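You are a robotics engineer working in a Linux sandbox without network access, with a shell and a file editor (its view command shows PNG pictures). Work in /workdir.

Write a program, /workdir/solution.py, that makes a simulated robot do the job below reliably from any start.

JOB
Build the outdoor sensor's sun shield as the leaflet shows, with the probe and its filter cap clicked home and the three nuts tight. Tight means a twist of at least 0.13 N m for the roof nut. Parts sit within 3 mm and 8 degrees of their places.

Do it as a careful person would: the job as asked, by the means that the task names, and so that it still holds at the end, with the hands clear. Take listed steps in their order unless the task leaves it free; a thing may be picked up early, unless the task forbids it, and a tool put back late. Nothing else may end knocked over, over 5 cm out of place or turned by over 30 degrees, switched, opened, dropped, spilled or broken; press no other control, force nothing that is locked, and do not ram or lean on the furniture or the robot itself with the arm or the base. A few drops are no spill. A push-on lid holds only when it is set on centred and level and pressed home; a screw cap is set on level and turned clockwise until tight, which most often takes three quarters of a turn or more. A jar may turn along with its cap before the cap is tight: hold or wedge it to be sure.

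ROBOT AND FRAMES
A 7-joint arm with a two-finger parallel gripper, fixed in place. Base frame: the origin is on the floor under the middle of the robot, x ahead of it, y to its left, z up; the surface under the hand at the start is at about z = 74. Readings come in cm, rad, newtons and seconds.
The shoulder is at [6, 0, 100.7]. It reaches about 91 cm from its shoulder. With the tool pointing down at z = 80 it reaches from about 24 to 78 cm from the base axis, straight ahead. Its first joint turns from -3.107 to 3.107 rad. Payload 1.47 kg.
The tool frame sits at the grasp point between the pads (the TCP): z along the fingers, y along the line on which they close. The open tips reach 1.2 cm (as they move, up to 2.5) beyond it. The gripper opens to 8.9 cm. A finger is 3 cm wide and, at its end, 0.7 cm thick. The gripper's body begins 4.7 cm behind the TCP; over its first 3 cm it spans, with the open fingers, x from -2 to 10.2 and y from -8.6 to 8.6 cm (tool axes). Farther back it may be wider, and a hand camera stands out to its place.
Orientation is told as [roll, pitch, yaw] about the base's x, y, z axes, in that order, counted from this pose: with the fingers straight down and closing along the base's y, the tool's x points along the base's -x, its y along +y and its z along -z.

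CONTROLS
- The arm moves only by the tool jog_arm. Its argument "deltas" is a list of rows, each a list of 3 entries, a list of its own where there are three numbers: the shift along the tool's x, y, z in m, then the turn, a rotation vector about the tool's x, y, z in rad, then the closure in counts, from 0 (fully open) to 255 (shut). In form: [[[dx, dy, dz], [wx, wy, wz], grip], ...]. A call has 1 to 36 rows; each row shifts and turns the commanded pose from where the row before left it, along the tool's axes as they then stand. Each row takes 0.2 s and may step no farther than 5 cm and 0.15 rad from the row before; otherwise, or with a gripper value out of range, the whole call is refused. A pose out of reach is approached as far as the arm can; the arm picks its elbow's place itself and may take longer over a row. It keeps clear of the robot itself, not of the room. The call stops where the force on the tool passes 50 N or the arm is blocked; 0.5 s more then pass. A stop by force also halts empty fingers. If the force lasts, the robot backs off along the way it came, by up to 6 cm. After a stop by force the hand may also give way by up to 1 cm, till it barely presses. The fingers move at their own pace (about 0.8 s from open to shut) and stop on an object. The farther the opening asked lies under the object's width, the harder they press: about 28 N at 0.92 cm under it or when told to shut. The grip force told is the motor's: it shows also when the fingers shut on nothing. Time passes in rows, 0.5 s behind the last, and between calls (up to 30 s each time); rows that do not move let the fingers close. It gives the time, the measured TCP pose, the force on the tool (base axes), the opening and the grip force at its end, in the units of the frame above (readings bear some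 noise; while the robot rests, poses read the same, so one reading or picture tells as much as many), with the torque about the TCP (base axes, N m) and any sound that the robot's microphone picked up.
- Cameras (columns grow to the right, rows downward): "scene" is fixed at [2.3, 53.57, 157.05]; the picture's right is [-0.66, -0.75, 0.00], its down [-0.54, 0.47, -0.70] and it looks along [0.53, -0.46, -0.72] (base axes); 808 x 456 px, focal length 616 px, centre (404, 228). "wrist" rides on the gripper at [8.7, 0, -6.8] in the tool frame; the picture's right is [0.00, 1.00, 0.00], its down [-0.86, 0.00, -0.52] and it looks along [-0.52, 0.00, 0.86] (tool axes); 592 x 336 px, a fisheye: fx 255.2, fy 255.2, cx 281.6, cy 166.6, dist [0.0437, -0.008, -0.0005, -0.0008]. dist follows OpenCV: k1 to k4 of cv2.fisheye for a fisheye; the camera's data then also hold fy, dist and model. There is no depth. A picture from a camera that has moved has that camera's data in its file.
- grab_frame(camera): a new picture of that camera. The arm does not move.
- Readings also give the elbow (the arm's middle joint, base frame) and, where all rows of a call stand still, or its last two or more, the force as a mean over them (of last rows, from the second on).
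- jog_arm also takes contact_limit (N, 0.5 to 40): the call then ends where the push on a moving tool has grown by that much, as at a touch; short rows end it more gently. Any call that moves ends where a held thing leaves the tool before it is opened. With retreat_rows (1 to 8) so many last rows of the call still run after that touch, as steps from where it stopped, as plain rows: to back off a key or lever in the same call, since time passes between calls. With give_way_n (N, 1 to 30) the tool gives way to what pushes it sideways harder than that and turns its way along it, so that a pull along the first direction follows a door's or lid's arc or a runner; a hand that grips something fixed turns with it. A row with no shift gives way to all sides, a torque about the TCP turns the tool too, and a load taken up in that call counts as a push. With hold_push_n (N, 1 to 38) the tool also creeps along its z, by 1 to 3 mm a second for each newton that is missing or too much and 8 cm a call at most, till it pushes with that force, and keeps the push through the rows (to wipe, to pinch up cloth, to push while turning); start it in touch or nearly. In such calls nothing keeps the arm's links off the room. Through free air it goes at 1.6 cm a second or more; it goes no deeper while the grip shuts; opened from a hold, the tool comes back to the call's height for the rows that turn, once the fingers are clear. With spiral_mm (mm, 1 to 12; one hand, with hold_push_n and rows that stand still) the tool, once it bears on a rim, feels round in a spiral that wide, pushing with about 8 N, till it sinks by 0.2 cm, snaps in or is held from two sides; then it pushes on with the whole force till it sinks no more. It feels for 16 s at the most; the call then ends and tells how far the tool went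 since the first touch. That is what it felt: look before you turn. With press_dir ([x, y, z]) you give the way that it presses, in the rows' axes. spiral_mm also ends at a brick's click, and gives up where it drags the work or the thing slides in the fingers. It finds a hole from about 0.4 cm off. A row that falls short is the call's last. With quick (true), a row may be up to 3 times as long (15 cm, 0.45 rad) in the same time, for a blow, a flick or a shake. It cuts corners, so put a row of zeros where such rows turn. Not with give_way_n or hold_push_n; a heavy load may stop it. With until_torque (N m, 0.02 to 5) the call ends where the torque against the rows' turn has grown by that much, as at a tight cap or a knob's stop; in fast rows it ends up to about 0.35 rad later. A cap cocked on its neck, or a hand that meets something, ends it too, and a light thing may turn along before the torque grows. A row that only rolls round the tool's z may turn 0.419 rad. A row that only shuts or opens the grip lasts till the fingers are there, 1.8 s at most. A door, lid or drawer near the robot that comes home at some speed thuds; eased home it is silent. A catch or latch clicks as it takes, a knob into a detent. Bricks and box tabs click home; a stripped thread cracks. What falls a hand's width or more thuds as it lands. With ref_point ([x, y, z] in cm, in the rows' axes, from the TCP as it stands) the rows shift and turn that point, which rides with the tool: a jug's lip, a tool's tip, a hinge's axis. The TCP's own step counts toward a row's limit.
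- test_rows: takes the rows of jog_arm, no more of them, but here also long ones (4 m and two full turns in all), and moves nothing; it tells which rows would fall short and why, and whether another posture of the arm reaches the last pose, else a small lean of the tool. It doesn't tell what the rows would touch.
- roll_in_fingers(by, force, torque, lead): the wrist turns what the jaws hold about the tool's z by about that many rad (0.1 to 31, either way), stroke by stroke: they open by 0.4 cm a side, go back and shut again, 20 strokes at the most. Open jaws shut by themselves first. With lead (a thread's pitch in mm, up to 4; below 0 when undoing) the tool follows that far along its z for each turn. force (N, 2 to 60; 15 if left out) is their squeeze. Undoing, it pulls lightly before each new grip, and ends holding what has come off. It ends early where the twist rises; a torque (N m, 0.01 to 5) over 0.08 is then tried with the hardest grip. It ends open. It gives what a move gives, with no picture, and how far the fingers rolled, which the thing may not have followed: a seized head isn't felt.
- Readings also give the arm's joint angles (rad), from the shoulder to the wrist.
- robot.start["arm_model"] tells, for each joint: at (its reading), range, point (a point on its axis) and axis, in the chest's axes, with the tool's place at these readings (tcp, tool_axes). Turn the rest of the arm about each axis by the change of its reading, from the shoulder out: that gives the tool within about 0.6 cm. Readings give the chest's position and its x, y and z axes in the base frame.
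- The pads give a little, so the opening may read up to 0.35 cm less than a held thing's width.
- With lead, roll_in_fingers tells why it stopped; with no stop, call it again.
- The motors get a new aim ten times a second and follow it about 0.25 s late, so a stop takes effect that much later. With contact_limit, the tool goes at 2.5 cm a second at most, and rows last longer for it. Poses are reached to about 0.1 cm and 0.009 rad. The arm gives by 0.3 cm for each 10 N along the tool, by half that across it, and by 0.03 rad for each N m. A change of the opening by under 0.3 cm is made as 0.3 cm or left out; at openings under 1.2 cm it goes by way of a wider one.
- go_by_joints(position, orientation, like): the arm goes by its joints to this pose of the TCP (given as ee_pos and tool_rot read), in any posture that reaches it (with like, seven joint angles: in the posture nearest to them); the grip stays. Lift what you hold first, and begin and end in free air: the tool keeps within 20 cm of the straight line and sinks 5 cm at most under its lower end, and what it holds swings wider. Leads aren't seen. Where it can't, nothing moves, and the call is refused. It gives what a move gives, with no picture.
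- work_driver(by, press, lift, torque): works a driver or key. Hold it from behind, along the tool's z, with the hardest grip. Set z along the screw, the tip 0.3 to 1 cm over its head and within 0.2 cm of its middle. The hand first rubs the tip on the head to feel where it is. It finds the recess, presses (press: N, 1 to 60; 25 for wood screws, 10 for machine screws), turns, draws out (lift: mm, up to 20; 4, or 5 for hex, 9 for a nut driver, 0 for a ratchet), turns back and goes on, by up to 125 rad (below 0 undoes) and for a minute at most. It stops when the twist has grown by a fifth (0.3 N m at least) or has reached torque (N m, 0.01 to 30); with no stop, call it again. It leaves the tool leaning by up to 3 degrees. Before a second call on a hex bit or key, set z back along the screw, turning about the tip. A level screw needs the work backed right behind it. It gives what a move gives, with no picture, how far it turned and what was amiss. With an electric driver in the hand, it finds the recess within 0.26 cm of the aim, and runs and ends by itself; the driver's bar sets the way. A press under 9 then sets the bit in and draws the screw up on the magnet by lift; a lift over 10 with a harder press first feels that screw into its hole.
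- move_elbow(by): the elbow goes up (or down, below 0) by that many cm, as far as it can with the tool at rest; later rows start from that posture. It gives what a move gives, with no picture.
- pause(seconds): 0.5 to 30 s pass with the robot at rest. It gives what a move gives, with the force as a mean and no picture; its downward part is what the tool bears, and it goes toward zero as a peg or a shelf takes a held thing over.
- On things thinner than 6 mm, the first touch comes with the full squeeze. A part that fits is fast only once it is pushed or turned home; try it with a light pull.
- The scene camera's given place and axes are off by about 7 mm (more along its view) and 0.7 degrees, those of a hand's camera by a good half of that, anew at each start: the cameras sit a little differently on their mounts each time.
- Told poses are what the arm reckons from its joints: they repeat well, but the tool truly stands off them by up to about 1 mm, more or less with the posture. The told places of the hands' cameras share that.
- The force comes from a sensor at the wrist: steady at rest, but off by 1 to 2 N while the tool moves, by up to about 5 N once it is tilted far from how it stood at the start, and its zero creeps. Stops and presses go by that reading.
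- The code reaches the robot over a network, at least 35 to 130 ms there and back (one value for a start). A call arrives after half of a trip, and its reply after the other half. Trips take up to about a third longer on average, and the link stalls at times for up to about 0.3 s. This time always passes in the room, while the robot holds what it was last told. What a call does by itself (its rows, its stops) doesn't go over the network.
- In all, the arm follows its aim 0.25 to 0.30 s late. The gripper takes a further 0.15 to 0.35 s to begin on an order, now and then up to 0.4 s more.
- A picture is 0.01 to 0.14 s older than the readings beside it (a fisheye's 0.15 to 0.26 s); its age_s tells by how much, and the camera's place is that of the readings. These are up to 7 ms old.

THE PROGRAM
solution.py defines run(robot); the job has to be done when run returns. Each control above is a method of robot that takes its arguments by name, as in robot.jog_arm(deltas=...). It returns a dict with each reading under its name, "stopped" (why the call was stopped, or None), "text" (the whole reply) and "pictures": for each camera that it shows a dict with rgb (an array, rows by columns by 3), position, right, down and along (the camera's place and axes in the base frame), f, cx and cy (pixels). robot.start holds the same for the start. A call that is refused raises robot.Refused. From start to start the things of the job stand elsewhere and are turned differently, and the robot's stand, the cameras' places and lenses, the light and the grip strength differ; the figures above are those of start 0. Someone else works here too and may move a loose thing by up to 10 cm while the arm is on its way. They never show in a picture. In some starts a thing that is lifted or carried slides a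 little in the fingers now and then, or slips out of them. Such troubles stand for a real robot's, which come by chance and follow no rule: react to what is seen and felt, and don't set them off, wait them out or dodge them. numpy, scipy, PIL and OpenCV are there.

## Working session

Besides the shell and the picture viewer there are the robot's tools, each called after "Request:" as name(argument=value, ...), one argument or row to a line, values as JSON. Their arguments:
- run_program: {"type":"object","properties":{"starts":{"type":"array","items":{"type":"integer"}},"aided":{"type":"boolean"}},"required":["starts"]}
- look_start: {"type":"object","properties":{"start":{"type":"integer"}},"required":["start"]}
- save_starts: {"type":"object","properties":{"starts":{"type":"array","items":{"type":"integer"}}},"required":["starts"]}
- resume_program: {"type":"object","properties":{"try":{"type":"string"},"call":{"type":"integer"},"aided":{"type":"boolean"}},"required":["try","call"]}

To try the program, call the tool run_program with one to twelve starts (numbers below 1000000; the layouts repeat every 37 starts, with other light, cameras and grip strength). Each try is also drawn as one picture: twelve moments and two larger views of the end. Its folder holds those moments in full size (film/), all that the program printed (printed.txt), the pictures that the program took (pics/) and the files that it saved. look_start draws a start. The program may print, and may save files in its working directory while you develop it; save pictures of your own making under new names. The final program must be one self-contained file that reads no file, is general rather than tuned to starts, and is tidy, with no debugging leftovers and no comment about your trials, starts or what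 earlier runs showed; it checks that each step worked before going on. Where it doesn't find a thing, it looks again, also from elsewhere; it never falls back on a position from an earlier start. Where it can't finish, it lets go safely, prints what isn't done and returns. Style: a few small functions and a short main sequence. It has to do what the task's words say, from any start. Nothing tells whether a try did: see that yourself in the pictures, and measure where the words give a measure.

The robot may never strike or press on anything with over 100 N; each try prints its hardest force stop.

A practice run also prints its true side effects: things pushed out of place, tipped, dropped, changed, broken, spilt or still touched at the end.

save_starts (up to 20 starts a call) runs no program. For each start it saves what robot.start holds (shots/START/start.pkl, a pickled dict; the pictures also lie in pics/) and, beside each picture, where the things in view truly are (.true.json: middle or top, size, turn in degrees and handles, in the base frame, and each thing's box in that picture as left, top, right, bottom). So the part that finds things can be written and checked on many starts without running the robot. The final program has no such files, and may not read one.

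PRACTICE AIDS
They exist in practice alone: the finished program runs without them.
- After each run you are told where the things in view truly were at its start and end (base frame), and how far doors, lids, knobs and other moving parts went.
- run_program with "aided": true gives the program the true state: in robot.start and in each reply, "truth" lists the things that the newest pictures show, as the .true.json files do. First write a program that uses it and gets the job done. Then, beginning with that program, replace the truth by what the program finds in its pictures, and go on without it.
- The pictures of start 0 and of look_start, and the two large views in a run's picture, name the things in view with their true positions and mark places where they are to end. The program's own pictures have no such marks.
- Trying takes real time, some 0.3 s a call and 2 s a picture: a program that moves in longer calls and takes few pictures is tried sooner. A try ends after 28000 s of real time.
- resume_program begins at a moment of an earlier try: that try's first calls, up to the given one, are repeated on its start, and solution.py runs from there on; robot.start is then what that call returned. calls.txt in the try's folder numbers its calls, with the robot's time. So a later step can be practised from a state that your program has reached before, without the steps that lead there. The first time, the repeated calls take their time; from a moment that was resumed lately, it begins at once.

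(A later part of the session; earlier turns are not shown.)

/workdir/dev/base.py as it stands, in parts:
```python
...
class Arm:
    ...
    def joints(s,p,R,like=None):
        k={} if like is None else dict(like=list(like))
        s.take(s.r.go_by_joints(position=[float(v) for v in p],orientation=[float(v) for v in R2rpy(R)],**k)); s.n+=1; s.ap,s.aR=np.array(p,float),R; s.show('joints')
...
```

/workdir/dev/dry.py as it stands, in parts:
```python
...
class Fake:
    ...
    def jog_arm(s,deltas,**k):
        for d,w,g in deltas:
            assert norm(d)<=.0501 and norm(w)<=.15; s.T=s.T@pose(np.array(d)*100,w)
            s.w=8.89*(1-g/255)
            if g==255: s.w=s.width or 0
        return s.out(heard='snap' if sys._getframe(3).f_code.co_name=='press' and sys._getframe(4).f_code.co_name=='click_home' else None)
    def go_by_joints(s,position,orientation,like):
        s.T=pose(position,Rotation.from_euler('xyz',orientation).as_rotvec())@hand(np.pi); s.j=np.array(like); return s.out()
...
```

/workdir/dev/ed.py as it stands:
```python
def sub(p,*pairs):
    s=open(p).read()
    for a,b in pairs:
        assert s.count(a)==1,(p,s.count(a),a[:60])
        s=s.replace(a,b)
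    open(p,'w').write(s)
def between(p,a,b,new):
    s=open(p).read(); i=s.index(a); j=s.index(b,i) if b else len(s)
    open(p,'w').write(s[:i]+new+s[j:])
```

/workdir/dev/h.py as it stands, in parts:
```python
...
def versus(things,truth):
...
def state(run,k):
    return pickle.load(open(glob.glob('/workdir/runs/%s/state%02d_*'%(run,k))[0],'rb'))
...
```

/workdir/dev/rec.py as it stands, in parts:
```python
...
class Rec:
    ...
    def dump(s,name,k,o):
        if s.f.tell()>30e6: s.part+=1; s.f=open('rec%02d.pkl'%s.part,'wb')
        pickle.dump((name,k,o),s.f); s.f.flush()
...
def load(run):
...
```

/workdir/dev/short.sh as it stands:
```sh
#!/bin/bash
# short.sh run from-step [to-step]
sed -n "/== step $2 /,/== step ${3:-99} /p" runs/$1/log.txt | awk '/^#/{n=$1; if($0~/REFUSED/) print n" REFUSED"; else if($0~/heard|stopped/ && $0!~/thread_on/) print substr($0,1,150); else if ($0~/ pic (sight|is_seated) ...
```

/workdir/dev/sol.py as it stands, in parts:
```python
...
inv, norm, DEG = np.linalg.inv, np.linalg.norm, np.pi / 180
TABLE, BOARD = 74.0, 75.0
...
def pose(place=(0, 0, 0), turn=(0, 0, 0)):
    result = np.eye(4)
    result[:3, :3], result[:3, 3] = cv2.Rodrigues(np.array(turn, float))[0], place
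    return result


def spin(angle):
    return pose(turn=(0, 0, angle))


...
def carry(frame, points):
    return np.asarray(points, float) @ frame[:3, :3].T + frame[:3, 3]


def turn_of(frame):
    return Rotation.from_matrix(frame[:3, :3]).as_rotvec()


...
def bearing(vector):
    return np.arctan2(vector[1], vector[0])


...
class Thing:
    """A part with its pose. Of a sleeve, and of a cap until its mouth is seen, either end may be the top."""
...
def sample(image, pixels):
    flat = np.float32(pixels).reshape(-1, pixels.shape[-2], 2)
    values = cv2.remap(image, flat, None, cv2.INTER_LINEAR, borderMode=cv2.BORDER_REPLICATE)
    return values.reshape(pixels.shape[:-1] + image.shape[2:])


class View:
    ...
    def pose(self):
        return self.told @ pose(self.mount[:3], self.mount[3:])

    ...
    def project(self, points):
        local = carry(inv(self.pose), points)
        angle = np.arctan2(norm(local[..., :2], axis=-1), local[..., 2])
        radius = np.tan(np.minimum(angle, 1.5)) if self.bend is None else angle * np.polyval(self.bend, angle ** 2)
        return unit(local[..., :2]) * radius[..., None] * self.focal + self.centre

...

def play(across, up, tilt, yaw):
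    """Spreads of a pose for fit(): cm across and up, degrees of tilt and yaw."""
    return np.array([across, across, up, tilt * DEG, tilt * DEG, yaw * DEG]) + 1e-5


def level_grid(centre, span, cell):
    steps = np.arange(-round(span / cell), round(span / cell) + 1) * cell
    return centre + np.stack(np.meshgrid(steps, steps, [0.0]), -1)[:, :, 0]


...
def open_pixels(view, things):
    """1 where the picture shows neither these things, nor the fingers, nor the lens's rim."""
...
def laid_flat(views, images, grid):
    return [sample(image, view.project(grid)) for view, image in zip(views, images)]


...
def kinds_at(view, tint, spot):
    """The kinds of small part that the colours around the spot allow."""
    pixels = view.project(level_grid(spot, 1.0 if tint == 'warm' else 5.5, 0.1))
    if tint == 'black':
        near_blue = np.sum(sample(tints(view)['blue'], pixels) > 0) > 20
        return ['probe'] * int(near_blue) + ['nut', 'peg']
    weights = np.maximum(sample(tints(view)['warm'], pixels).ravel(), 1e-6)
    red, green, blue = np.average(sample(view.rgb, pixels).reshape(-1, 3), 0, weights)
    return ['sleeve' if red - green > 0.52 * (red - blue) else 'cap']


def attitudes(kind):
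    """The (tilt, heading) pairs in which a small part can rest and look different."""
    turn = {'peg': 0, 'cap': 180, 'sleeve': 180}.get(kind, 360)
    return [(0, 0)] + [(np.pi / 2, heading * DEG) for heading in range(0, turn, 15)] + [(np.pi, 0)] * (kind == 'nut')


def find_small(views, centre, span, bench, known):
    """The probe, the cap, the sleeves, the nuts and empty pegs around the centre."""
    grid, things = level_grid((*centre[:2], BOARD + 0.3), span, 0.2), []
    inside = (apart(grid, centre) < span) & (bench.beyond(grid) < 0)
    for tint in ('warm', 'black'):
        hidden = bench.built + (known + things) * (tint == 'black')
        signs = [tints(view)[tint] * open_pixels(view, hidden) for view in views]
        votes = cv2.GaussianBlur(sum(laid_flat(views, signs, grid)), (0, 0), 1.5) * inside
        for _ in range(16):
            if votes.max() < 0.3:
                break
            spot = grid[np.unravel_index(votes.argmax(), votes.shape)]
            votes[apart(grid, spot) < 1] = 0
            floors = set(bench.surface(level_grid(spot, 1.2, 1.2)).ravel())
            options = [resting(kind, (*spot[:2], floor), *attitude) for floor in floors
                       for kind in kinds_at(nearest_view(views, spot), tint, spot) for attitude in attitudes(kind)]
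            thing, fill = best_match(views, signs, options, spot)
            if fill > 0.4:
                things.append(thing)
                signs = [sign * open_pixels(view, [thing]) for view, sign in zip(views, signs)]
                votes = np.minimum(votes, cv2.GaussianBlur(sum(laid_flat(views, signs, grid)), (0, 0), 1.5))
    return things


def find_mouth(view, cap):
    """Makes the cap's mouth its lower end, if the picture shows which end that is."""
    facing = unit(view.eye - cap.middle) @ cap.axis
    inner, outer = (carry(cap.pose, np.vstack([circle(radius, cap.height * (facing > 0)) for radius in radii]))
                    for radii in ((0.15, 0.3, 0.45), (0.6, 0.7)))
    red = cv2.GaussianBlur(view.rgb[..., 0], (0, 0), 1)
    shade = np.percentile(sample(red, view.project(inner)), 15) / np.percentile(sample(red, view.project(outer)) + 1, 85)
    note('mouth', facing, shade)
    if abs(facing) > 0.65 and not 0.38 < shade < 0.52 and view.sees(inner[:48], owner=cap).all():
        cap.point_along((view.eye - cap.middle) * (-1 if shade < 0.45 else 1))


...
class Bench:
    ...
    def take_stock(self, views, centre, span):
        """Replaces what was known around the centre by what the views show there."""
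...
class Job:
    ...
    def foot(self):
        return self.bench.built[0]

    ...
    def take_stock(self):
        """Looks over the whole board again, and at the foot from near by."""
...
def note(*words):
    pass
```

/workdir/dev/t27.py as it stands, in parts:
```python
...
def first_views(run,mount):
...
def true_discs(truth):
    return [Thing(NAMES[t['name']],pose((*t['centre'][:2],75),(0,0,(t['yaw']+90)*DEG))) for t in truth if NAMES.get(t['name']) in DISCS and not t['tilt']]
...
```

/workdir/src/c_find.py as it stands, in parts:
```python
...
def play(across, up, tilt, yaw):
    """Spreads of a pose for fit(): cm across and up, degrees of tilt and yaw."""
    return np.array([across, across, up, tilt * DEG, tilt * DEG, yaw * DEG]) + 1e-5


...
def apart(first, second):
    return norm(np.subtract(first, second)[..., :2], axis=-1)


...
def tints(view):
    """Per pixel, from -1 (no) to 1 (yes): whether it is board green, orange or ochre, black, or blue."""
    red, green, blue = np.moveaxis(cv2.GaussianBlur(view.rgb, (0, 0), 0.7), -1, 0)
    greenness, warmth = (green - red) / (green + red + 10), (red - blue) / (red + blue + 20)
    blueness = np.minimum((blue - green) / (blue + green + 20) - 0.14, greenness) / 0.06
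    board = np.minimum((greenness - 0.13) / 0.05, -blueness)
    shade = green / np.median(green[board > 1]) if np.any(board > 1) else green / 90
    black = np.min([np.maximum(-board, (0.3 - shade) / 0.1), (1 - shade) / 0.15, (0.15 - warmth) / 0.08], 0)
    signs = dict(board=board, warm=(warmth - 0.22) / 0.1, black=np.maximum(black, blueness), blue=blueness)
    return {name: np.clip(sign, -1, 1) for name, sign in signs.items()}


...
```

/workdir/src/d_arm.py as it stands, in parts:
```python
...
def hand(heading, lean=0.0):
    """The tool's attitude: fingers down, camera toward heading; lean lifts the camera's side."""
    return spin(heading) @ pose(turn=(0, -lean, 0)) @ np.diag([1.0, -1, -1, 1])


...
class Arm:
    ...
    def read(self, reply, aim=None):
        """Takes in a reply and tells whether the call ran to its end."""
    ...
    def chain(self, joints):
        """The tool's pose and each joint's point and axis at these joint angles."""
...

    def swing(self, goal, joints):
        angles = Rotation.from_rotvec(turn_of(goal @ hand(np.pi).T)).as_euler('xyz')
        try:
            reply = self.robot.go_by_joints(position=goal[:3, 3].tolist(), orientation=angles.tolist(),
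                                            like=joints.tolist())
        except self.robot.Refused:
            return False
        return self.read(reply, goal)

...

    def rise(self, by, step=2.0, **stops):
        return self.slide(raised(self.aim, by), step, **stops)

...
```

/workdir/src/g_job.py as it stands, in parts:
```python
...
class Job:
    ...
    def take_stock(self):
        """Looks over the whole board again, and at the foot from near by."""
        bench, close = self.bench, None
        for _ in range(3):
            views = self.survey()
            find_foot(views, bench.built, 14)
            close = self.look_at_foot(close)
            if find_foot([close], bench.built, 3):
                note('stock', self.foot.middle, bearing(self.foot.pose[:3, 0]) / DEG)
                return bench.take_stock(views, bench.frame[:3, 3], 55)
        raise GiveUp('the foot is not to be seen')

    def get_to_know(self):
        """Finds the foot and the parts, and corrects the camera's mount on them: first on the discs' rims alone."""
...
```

View /workdir/v/m.png

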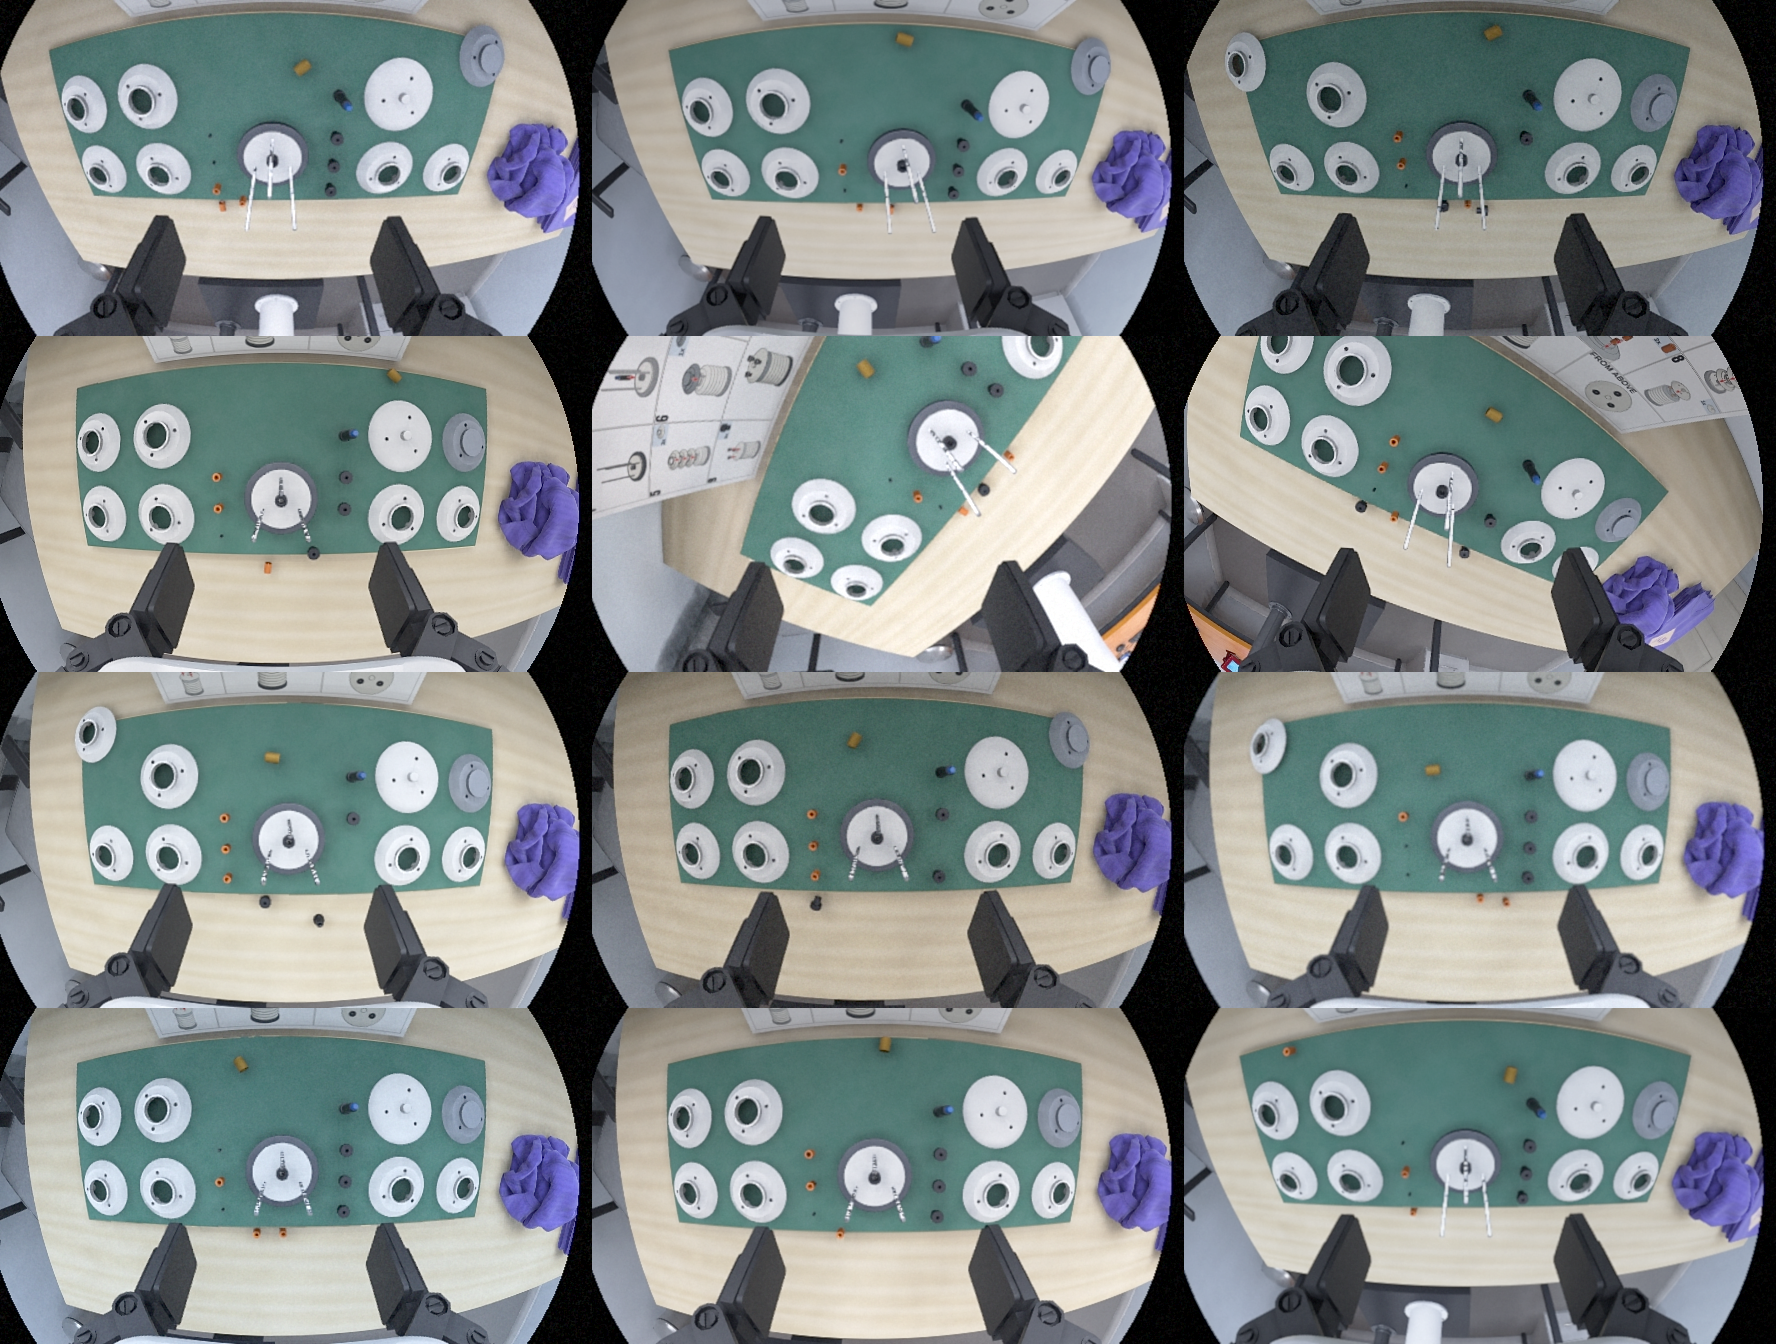

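```bash
cd /workdir; python3 - <<'E'
import sys; sys.path.insert(0,'dev')
from ed import *
sub('src/c_find.py',("(0.3 - shade) / 0.1)","(0.6 - shade) / 0.1)"))
E
cat > dev/t30.py <<'E'
"""small parts in the first views of a batch, vs truth"""
from t27 import *
def good_mount(run):
    p='/workdir/data/%s_mount.pkl'%run
    if not os.path.exists(p):
        job=state(run,0)[0]; m=job.arm.mount.copy(); V,truth=first_views(run,m); D=true_discs(truth); foot=[d for d in D if d.kind=='foot']
        fit(V,[([d],play(.03,0,0,1)) for d in D],foot,(12,10,8,6,5,4,3,2,1.5,1.5),MOUNT_PLAY*3); pickle.dump(m,open(p,'wb'))
    return pickle.load(open(p,'rb'))
if __name__=='__main__':
  for run in sorted(r[5:] for r in glob.glob('runs/020*')):
    job=state(run,0)[0]; m=good_mount(run); V,truth=first_views(run,m); b=job.bench; b.loose=[]; b.fixed=[]
    b.built=[d for d in true_discs(truth) if d.kind=='foot']; t0=time.time()
    b.take_stock(V[:5],b.frame[:3,3],55); S=[t for t in b.loose+b.fixed if t.kind not in DISCS]
    F=pose(job.foot.middle*[1,1,0]+(0,0,75))@spin(bearing(b.frame[:3,0]))
    print(run[9:],'%.0fs'%(time.time()-t0),versus([t for t in S if t.kind!='peg'],truth),'PEGS',[carry(inv(F),t.middle)[:2].round(1).tolist() for t in S if t.kind=='peg'])
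E
python3 dev/t30.py
```

```text
0 10s ca[-1  1  0] T90/90 sl[-1  1  0] sl[0 1 0] T90/90 sl[-1  1  0] pr[-1  1  0] nu[0 2 0] nu[0 1 0] nut?[60.5 -9.8 76.1] PEGS []
13 9s ca[1 0 0] T90/90 sl[-1  1  0] sl[0 1 0] sl[0 1 0] T90/90 pr[0 1 0] nu[1 1 0] nut?[ 60.6 -19.8  76.1] nu[1 1 0] PEGS []
15 8s ca[-1 -1  0] T90/90 sl[-2 -1  0] sl[-1 -1  0] sl[-1 -1  0] pr[-1  0  0] nu[ 0 -1  0] nut?[ 60.5 -20.   76.1] nu[ 0 -1  0] T90/90 PEGS []
16 10s ca[ 1 -1  0] T90/90 sl[ 1 -1  0] sl[ 1 -1  0] T90/90 sl[0 0 0] pr[1 0 0] nu[1 0 0] nu[ 0 -1  0] nut?[ 35.  -57.2  76.1] PEGS []
17 9s ca[2 0 0] T90/89 sl[0 0 0] sl[1 1 0] sl[-1  0  0] T90/90 nu[2 1 0] pr[1 1 0] nu[1 1 0] nut?[ 60.6 -24.9  76.1] PEGS []
18 9s sl[0 1 0] ca[1 1 0] T90/90 sl[1 1 0] sl[0 1 0] nu[1 0 0] pr[1 1 0] nu[1 1 0] nut?[ 46.3 -20.1  75.1] PEGS []
27 8s ca[0 0 0] T90/89 sl[0 1 0] sl[0 0 0] sl[0 1 0] pr[0 1 0] nu[1 0 0] nu[0 0 0] T180/180 nut?[ 65.5 -24.9  76.1] PEGS []
28 8s ca[1 0 0] T90/90 sl[1 0 0] sl[1 0 0] sl[1 1 0] nu[1 0 0] T90/90 pr[0 0 0] nu[1 0 0] nut?[ 64.9 -16.2  76.1] PEGS []
29 8s ca[0 0 0] T90/90 sl[1 0 0] sl[ 0 -1  0] sl[0 0 0] pr[0 0 0] nu[1 0 0] nu[1 0 0] nut?[ 65.6 -15.   76.1] PEGS []
33 8s ca[-1 -1  0] T90/90 sl[-1  0  0] sl[0 0 0] sl[-1  0  0] pr[-1  0  0] nu[0 0 0] nu[0 0 0] nut?[ 65.5 -25.   76.1] PEGS []
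7 8s ca[1 0 0] T90/90 sl[ 1 -1  0] sl[2 0 0] sl[ 1 -1  0] pr[ 1 -1  0] nu[2 0 0] nu[2 0 0] nut?[ 64.7 -29.5  76.1] PEGS []
8 8s ca[-1  0  0] T90/90 sl[-2 -1  0] sl[-1 -1  0] sl[-1 -1  0] pr[-1  0  0] nu[0 0 0] nut?[ 60.3 -21.3  76.1] nu[ 0 -1  0] PEGS []
```

```bash
cd /workdir; cat > dev/t31.py <<'E'
from t30 import *
ims=[]
for run in ['020_start29','020_start33','020_start0','020_start15']:
    job=state(run,0)[0]; m=good_mount(run); V,truth=first_views(run,m); b=job.bench
    F=pose(job.foot.middle*[1,1,0]+(0,0,75))@spin(bearing(b.frame[:3,0])); c=carry(F,(-1.5,10,.3)); row=[]
    for v in V[:5]:
        g=level_grid(c,8,.05); G=cv2.GaussianBlur(v.rgb,(0,0),.7)[...,1]
        row.append(np.uint8(np.clip(sample(v.rgb,v.project(g))/255,0,1)**.7*255)[::-1,:,::-1])
        print(run,[round(float(sample(G,v.project(level_grid(carry(F,(x,10,.3)),.6,.05))).min()/np.median(sample(G,v.project(level_grid(carry(F,(x,10,.3)),2,.1))))),2) for x in (-6.5,-1.5,3.5)])
    ims.append(np.hstack(row))
cv2.imwrite('v/m.png',np.vstack(ims))
E
python3 dev/t31.py
```

```text
020_start29 [0.59, 0.61, 0.51]
020_start29 [0.65, 0.58, 0.49]
020_start29 [0.45, 0.44, 0.2]
020_start29 [0.49, 0.5, 0.89]
020_start29 [0.61, 0.6, 0.37]
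020_start33 [0.43, 0.19, 0.53]
020_start33 [0.46, 0.2, 0.39]
020_start33 [0.3, 0.18, 0.31]
020_start33 [0.3, 0.37, 0.73]
020_start33 [0.42, 0.37, 0.35]
020_start0 [0.51, 0.41, 0.46]
020_start0 [0.58, 0.42, 0.54]
020_start0 [0.09, 0.37, 0.36]
020_start0 [0.41, 0.39, 0.54]
020_start0 [0.5, 0.41, 0.38]
020_start15 [0.36, 0.36, 0.29]
020_start15 [0.31, 0.34, 0.29]
020_start15 [0.33, 0.19, 0.1]
020_start15 [0.31, 0.38, 0.37]
020_start15 [0.23, 0.4, 0.95]
```

View /workdir/v/m.png

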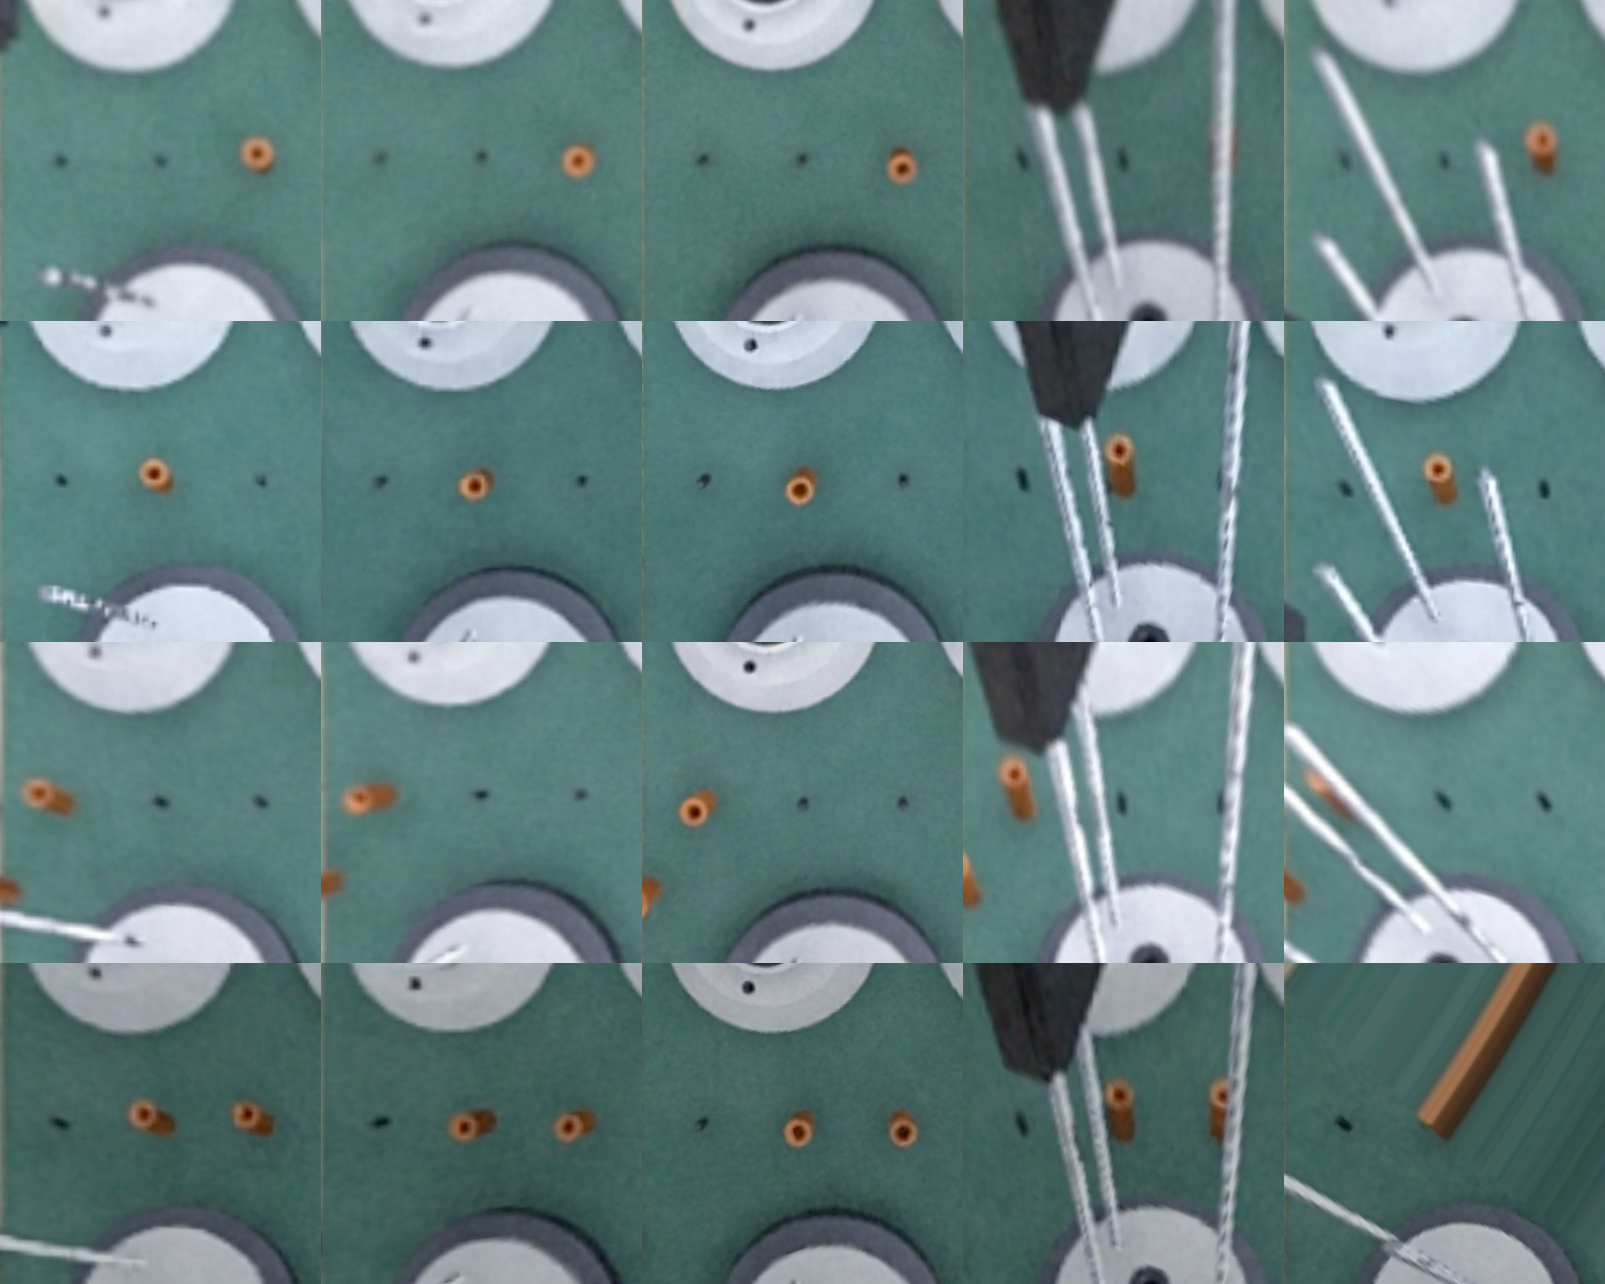

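```bash
cd /workdir; python3 - <<'E'
import sys; sys.path.insert(0,'dev')
from ed import *
sub('src/c_find.py',
("        return ['probe'] * int(near_blue) + ['nut', 'peg']","        return ['probe'] * int(near_blue) + ['nut']"),
("    turn = {'peg': 0, 'cap': 180, 'sleeve': 180}.get(kind, 360)","    turn = 180 if kind in ('cap', 'sleeve') else 360"),
('"""The probe, the cap, the sleeves, the nuts and empty pegs around the centre."""','"""The probe, the cap, the sleeves and the nuts around the centre."""'),
("def find_mouth(view, cap):",'''def find_pegs(views, bench):
    """The empty pegs, which show as dark dots on the board."""
    grid, dark, seen = level_grid((*bench.frame[:2, 3], BOARD + 0.3), 45, 0.15), 0, 1
    for view in views:
        green, clear = laid_flat([view] * 2, (view.rgb[..., 1], open_pixels(view, bench.things)), grid)
        green = cv2.GaussianBlur(green, (0, 0), 1) + 1
        around = cv2.morphologyEx(green, cv2.MORPH_CLOSE, np.ones((9, 9)))
        dark, seen = dark + clear * (1 - green / around), seen + clear
    dark = dark / seen * np.all(np.abs(carry(inv(bench.frame), grid)[..., :2]) < bench.half - 1, -1)
    spots = grid[(dark > PEG) & (dark == cv2.dilate(dark, np.ones((15, 15))))]
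    note('pegs', [(carry(inv(bench.frame), spot)[:2].round(1).tolist(), round(float(d), 2)) for spot, d in zip(spots, dark[(dark > PEG) & (dark == cv2.dilate(dark, np.ones((15, 15))))])])
    return [Thing('peg', pose((*spot[:2], BOARD))) for spot in spots]


def find_mouth(view, cap):'''))
sub('src/c_find.py',("def play(across","PEG = 0.1\ndef play(across"))
E
cat > dev/t32.py <<'E'
from t30 import *
import sol
sol.note=lambda *w: print(*w) if w[0]=='pegs' else 0
for run in sorted(r[5:] for r in glob.glob('runs/020*')):
    job=state(run,0)[0]; m=good_mount(run); V,truth=first_views(run,m); b=job.bench; b.loose=[]; b.fixed=[]
    b.built=[d for d in true_discs(truth) if d.kind=='foot']
    b.take_stock(V[:5],b.frame[:3,3],55); t0=time.time(); print(run[9:],end=' '); find_pegs(V[:5],b)
print(time.time()-t0)
E
python3 dev/t32.py
```

```text
0 pegs [([-9.6, -9.4], 0.14), ([7.3, -5.6], 0.1), ([7.8, -2.7], 0.11), ([-7.5, 9.9], 0.37), ([-2.5, 9.9], 0.32), ([-0.5, 16.2], 0.11), ([-14.5, 17.7], 0.12), ([2.0, 28.0], 0.11)]
13 pegs [([-14.7, -35.7], 0.13), ([-14.7, -32.2], 0.15), ([-14.7, -22.5], 0.1), ([-14.7, -18.3], 0.15), ([-12.5, 9.9], 0.4), ([-2.5, 9.9], 0.37), ([-14.7, 18.0], 0.17), ([-14.7, 21.6], 0.17), ([3.9, 27.6], 0.1), ([0.6, 29.1], 0.1), ([-14.7, 32.0], 0.18), ([-5.9, 38.8], 0.16), ([7.5, 38.8], 0.19)]
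15 pegs [([-14.7, -31.6], 0.11), ([-14.7, -21.9], 0.13), ([-14.7, -18.4], 0.16), ([14.1, -3.8], 0.13), ([-12.5, 9.9], 0.48), ([1.0, 15.2], 0.11), ([-14.7, 18.6], 0.12), ([-14.7, 31.5], 0.13), ([11.8, 32.1], 0.1), ([13.2, 32.1], 0.1), ([9.9, 32.7], 0.12)]
16 pegs [([13.8, -17.6], 0.14), ([-14.6, -32.0], 0.11), ([-14.6, -21.6], 0.12), ([-14.6, -18.5], 0.14), ([-12.0, -14.7], 0.11), ([-9.4, -7.7], 0.11), ([-1.3, 18.2], 0.15), ([-3.4, 17.8], 0.11), ([-1.3, 20.8], 0.1), ([-12.5, 10.0], 0.43), ([-9.8, 14.2], 0.1), ([-11.9, 14.6], 0.1), ([-14.3, 18.1], 0.13)]
17 pegs [([-11.5, -14.5], 0.11), ([9.6, -1.9], 0.1), ([-12.5, 9.8], 0.38), ([-2.5, 9.8], 0.4), ([-11.5, 14.6], 0.13), ([-4.8, 15.6], 0.1), ([-14.5, 18.3], 0.12)]
18 pegs [([-12.5, 9.8], 0.44), ([-0.8, 16.5], 0.12)]
27 pegs [([-9.3, 6.8], 0.1), ([-13.0, 15.4], 0.11), ([-1.3, 17.8], 0.11), ([-3.5, 18.2], 0.12)]
28 pegs [([-14.7, -32.2], 0.12), ([-14.7, -18.5], 0.14), ([-9.7, 8.4], 0.1), ([-12.7, 15.1], 0.13), ([-1.3, 17.7], 0.14), ([-14.7, 18.2], 0.13), ([-1.2, 21.0], 0.11), ([-10.8, 27.9], 0.11), ([0.5, 29.1], 0.11), ([-14.7, 31.6], 0.11)]
29 pegs [([-14.6, -18.6], 0.1), ([-0.1, 1.5], 0.1), ([-12.6, 9.9], 0.3), ([-7.5, 10.1], 0.29), ([-12.4, 15.0], 0.13), ([-14.7, 18.3], 0.1), ([-1.5, 18.9], 0.13), ([-1.4, 20.9], 0.11), ([-11.8, 28.2], 0.11), ([13.0, 32.5], 0.18), ([9.8, 33.0], 0.24), ([7.7, 34.2], 0.24)]
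33 pegs [([-14.8, -32.4], 0.16), ([-14.7, -18.3], 0.12), ([-12.1, -14.7], 0.1), ([0.0, -1.0], 0.1), ([-12.5, 10.2], 0.37), ([-2.6, 10.2], 0.33), ([-12.0, 14.8], 0.13), ([1.5, 15.2], 0.1), ([-0.6, 16.8], 0.11), ([-14.7, 18.4], 0.12)]
7 pegs [([-14.7, -32.3], 0.14), ([-14.6, -21.7], 0.11), ([-2.4, -4.8], 0.11), ([13.7, -2.8], 0.11), ([-12.5, 9.8], 0.4), ([-12.5, 14.9], 0.11), ([-14.6, 18.1], 0.12), ([-14.7, 21.7], 0.11), ([-14.7, 31.9], 0.11)]
8 pegs [([-5.4, -38.7], 0.11), ([-14.6, -31.2], 0.11), ([-12.7, -8.9], 0.12), ([7.9, -7.7], 0.1), ([8.2, -5.3], 0.11), ([-12.5, 9.7], 0.33), ([-2.5, 9.8], 0.25), ([-14.6, 17.8], 0.15)]
1.10768461227417
```

```bash
cd /workdir; python3 - <<'E'
import sys; sys.path.insert(0,'dev')
from ed import *
between('src/c_find.py',"    dark = dark / seen * np.all","def find_mouth",'''    dark = dark / seen * np.all(np.abs(carry(inv(bench.frame), grid)[..., :2]) < bench.half - 2, -1)
    spots = grid[(dark > PEG) & (dark == cv2.dilate(dark, np.ones((15, 15))))]
    note('pegs', [(carry(inv(bench.frame), spot)[:2].round(1).tolist(), round(float(d), 2)) for spot, d in zip(spots, dark[(dark > PEG) & (dark == cv2.dilate(dark, np.ones((15, 15))))]) if all(apart(spot, thing.middle) > thing.radius + 1 for thing in bench.things)])
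    return [Thing('peg', pose((*spot[:2], BOARD))) for spot in spots
            if all(apart(spot, thing.middle) > thing.radius + 1 for thing in bench.things)]


''')
E
python3 dev/t32.py
```

```text
0 pegs [([-9.6, -9.4], 0.14), ([-7.5, 9.9], 0.37), ([-2.5, 9.9], 0.32)]
13 pegs [([-12.5, 9.9], 0.4), ([-2.5, 9.9], 0.37)]
15 pegs [([-12.5, 9.9], 0.48)]
16 pegs [([-9.4, -7.7], 0.11), ([-12.5, 10.0], 0.43)]
17 pegs [([-12.5, 9.8], 0.38), ([-2.5, 9.8], 0.4)]
18 pegs [([-12.5, 9.8], 0.44)]
27 pegs [([-9.3, 6.8], 0.1)]
28 pegs [([-9.7, 8.4], 0.1)]
29 pegs [([-12.6, 9.9], 0.3), ([-7.5, 10.1], 0.29)]
33 pegs [([-12.5, 10.2], 0.37), ([-2.6, 10.2], 0.33)]
7 pegs [([-12.5, 9.8], 0.4)]
8 pegs [([-12.5, 9.7], 0.33), ([-2.5, 9.8], 0.25)]
0.5112159252166748
```

```bash
cd /workdir; python3 - <<'E'
import sys; sys.path.insert(0,'dev')
from ed import *
between('src/c_find.py',"    spots = grid[(dark > PEG)","    return [Thing('peg'","    spots = grid[(dark > 0.18) & (dark == cv2.dilate(dark, np.ones((15, 15))))]\n")
sub('src/c_find.py',("PEG = 0.1\n",""))
sub('src/g_job.py',("        bench.take_stock(views, bench.frame[:3, 3], 55)\n\n    def next_of","        bench.take_stock(views, bench.frame[:3, 3], 55)\n        bench.fixed = find_pegs(views, bench)\n\n    def next_of"))
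between('src/d_arm.py',"    def swing(self","    def rise(self",'''    def follow(self, path, **stops):
        """Moves the tool through these poses, one a row, and tells whether it got to the last."""
        steps = [inv(start) @ end for start, end in zip([self.aim, *path], path)]
        rows = [[(step[:3, 3] / 100).tolist(), turn_of(step).tolist(), self.closure] for step in steps]
        return all(self.read(self.robot.jog_arm(deltas=rows[k:k + 36], **stops), path[:k + 36][-1])
                   for k in range(0, len(rows), 36))

    def sweep(self, start, end, count):
        """The tool's poses while the joints turn evenly from start to end."""
        return [self.chain(joints)[0] for joints in np.linspace(start, end, count)]

    def swing(self, goal, joints):
        """Goes to the goal by turning all joints evenly; where the robot refuses that, by rows along the same way."""
        angles = Rotation.from_rotvec(turn_of(goal @ hand(np.pi).T)).as_euler('xyz')
        try:
            return self.read(self.robot.go_by_joints(position=goal[:3, 3].tolist(), orientation=angles.tolist(),
                                                     like=joints.tolist()), goal)
        except self.robot.Refused:
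            steps = [inv(start) @ end for start, end in itertools.pairwise(self.sweep(self.joints, joints, 21))]
            count = int(20 * max(max(norm(step[:3, 3]) / 3, norm(turn_of(step)) / 0.11) for step in steps)) + 2
            return self.follow(self.sweep(self.joints, joints, count)[1:] + [goal])

    def slide(self, goal, step=2.0, **stops):
        """Moves the tool along a straight line, step cm a row, and tells whether it got there."""
        shift, turn = (goal - self.aim)[:3, 3], turn_of(inv(self.aim) @ goal)
        shares = np.linspace(0, 1, int(max(norm(shift) / step, norm(turn) / 0.14)) + 2)[1:]
        return self.follow([pose(shift * share) @ self.aim @ pose(turn=turn * share) for share in shares], **stops)

''')
E
grep -n '!!' runs/020_start{15,28,17,8,18,13,0,7}/log.txt | cut -c1-130; for s in 15 28; do dev/short.sh 020_start$s 0 1 | head -40; done
```

```text
runs/020_start15/log.txt:120:   !! probe: it is not in its place; looking again
runs/020_start15/log.txt:192:   !! probe: it cannot be brought to its place; looking again
runs/020_start28/log.txt:126:   !! probe: it is not in its place; looking again
runs/020_start17/log.txt:153:   !! cap: it cannot be brought to its place; looking again
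runs/020_start17/log.txt:205:   !! cap: it cannot be brought to its place; looking again
runs/020_start17/log.txt:257:   !! cap: it cannot be brought to its place; looking again
runs/020_start17/log.txt:754:   !! sleeve: the hand does not get over it; looking again
runs/020_start17/log.txt:867:   !! sleeve: the hand does not get over it; looking again
runs/020_start17/log.txt:931:   !! sleeve: the hand does not get over it; looking again
runs/020_start17/log.txt:996:   !! sleeve: the hand does not get over it; looking again
runs/020_start8/log.txt:428:   !! ring: it does not go on; looking again
runs/020_start18/log.txt:194:   !! ring: the fingers did not close on it; looking again
runs/020_start18/log.txt:285:   !! ring: the hand does not get over it; looking again
runs/020_start13/log.txt:34:   !! probe: it is not where it was; looking again
runs/020_start13/log.txt:59:   !! probe: it is not where it was; looking again
runs/020_start13/log.txt:110:   !! probe: it is not where it was; looking again
runs/020_start13/log.txt:161:   !! probe: it is not where it was; looking again
runs/020_start13/log.txt:212:   !! probe: it is not where it was; looking again
runs/020_start13/log.txt:263:   !! probe: it is not where it was; looking again
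runs/020_start13/log.txt:314:   !! probe: it is not where it was; looking again
runs/020_start13/log.txt:366:   !! probe: it is not where it was; looking again
runs/020_start13/log.txt:417:   !! probe: it is not where it was; looking again
== step 0 probe cpu 28
 > held False 0.33 [0.04 -0.12 0.] 0.02 0.32 [0.03 -0.14 -0.] 0.01
 > place 1.62 -0.16
#38 > held False 0.44 [-0.06 -0.01 -0.] 0.01 0.42 [-0.06 -0.01 -0.] 0.01
 > foot 0.81 [57.02 -10.05 74.99] [0.07 -0. -0.07] [-0.01 -0.1 0.]
#41 > held False 0.44 [0.04 0.02 -0.] 0.0 0.44 [0.04 0.02 -0.] 0.01
 > foot 0.45 [56.97 -10.06 74.96] [-0.05 -0.01 -0.03] [-0.02 0.08 -0.2]
f   [0.13 -0.01 -0.44]
 > pressed 0 [0.16 -0.02 0.41]
 > ledge 0 [-0.08 0.05 -1.34] 0.0
 > ledge 0 [0.03 0.01 -1.3] 0.0
#94 > foot 0.66 [56.99 -10.05 74.96] [0.02 0.01 0.] [0.03 -0.14 0.63]
 > placed probe 0.19 [0.03 0. -0.85]
 > foot 0.72 [56.92 -10.11 75.03] [-0.07 -0.06 0.07] [-0.08 0.05 -0.43]
 > placed probe 0.15 [-0.01 0.01 -0.24]
 !! probe: it is not in its place; looking again
 > stock [56.9 -10.08 76.46] -0.07
 > held False 0.16 [-0.02 0. 0.] 0.0 0.14 [-0.11 -0.01 -0.01] 0.0
 > put [64.9 0.02 75.7] [0.5 -0.87 -0.01] 30.0 0.0
 > held False 0.37 [-0.03 -0.13 -0.] 0.01 0.36 [-0.02 -0.12 -0.01] 0.01
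#151 REFUSED
#153 REFUSED
#154 REFUSED
#155 REFUSED
#156 REFUSED
 !! probe: it cannot be brought to its place; looking again
#157 REFUSED
#158 REFUSED
 > put [64.9 0.02 75.69] [0.87 -0.5 -0.] -30.0 -30.04
#162 jog put_down<build t268 031848 [65.8, -0.42, 78.26] F [0.8, 0.4, 0.6] w 1.36 STOP 4
 > stock [56.92 -10. 76.44] 0.2
 > held False 0.31 [0. -0.13 -0.] 0.01 0.32 [0. -0.12 -0.] 0.0
#196 REFUSED
 > place 1.39 0.04
#198 > held False 0.33 [-0. -0.06 -0.] 0.0 0.33 [-0. -0.06 -0.] 0.0
 > foot 0.81 [57. -10.07 74.99] [0.09 -0.07 0.05] [0.07 -0.19 -0.]
#201 > held False 0.43 [0.01 0.04 -0.] 0.01 0.41 [0.01 0.05 -0.] 0.01
 > foot 0.68 [56.9 -10.07 75.05] [-0.1 -0. 0.06] [0.01 -0.06 -0.28]
f   [0.07 -0.03 -0.45]
#216 jog press<click_home<fit_part t357 032336 [54.48, -9.95, 80.73] F [2.0, 1.9, 18.6] w 1.36 {'heard': 'snap'}
== step 0 probe cpu 29
 > held False 0.37 [0.02 -0.07 0.] 0.01 0.37 [0.02 -0.08 0.] 0.0
 > place 1.53 -0.93
#40 > held False 0.48 [0.02 0.02 -0.] 0.02 0.47 [0.02 0.03 -0.] 0.02
 > foot 0.87 [61.58 -6.2 74.99] [0.12 0.04 -0.09] [-0.1 0.08 -0.]
#43 > held False 0.49 [-0.08 -0.01 -0.] 0.01 0.48 [-0.08 -0. -0.] 0.01
 > foot 0.46 [61.51 -6.22 74.97] [-0.07 -0.01 -0.03] [0.03 0.1 -0.55]
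f   [0.13 -0. -0.52]
 > pressed 0 [0.26 -0.02 0.44]
 > ledge 0 [0.05 0.12 -1.51] 0.0
 > ledge 0 [0.05 0. -1.3] 0.0
#99 > foot 0.69 [61.49 -6.22 74.93] [-0.02 -0.01 -0.03] [0.03 -0.2 0.37]
 > placed probe 0.2 [0.02 -0. -0.73]
 > foot 0.8 [61.5 -6.24 75.07] [0.01 -0.02 0.14] [-0.02 -0.06 0.09]
 > placed probe 0.13 [-0. -0. 0.1]
 !! probe: it is not in its place; looking again
 > stock [61.45 -6.28 76.5] -0.94
 > held False 0.29 [-0.07 0.1 -0.] 0.0 0.27 [-0.22 0.01 -0.03] 0.01
 > put [61.32 -18.07 75.7] [-0.87 0.5 0.] 60.0 0.0
 > held False 0.55 [-0.04 0.03 -0.] 0.01 0.55 [-0.05 0.03 -0.] 0.0
#166 REFUSED
#168 REFUSED
#170 REFUSED
#171 REFUSED
 > place 1.42 239.11
#175 > held False 0.48 [0.12 -0.02 0.] 0.02 0.5 [0.12 -0.02 0.] 0.02
 > foot 0.86 [61.38 -6.29 74.99] [-0.08 -0.01 -0.] [-0.07 0.16 -0.]
#178 > held False 0.54 [-0.01 0.04 -0.] 0.0 0.53 [-0.01 0.04 -0.] 0.0
 > foot 0.53 [61.43 -6.25 74.98] [0.05 0.04 -0.01] [0.07 -0.15 0.51]
f   [0.06 0.07 -0.45]
#189 jog press<click_home<fit_part t330 032156 [62.67, -4.1, 80.93] F [0.7, -1.0, 11.7] w 1.36 {'heard': 'snap'}
 > pressed 1 [0.04 -0.02 -0.27]
#193 > foot 0.7 [61.43 -6.25 74.93] [0. 0.01 -0.06] [-0.23 0.18 -0.17]
 > placed probe 0.64 [0.01 0.01 -0.11]
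 T [('d foot', [61.4, -6.2, 82.9], 0), (' probe', [61.4, -6.2, 80.1], 0)]
== step 1 cap cpu 58
```

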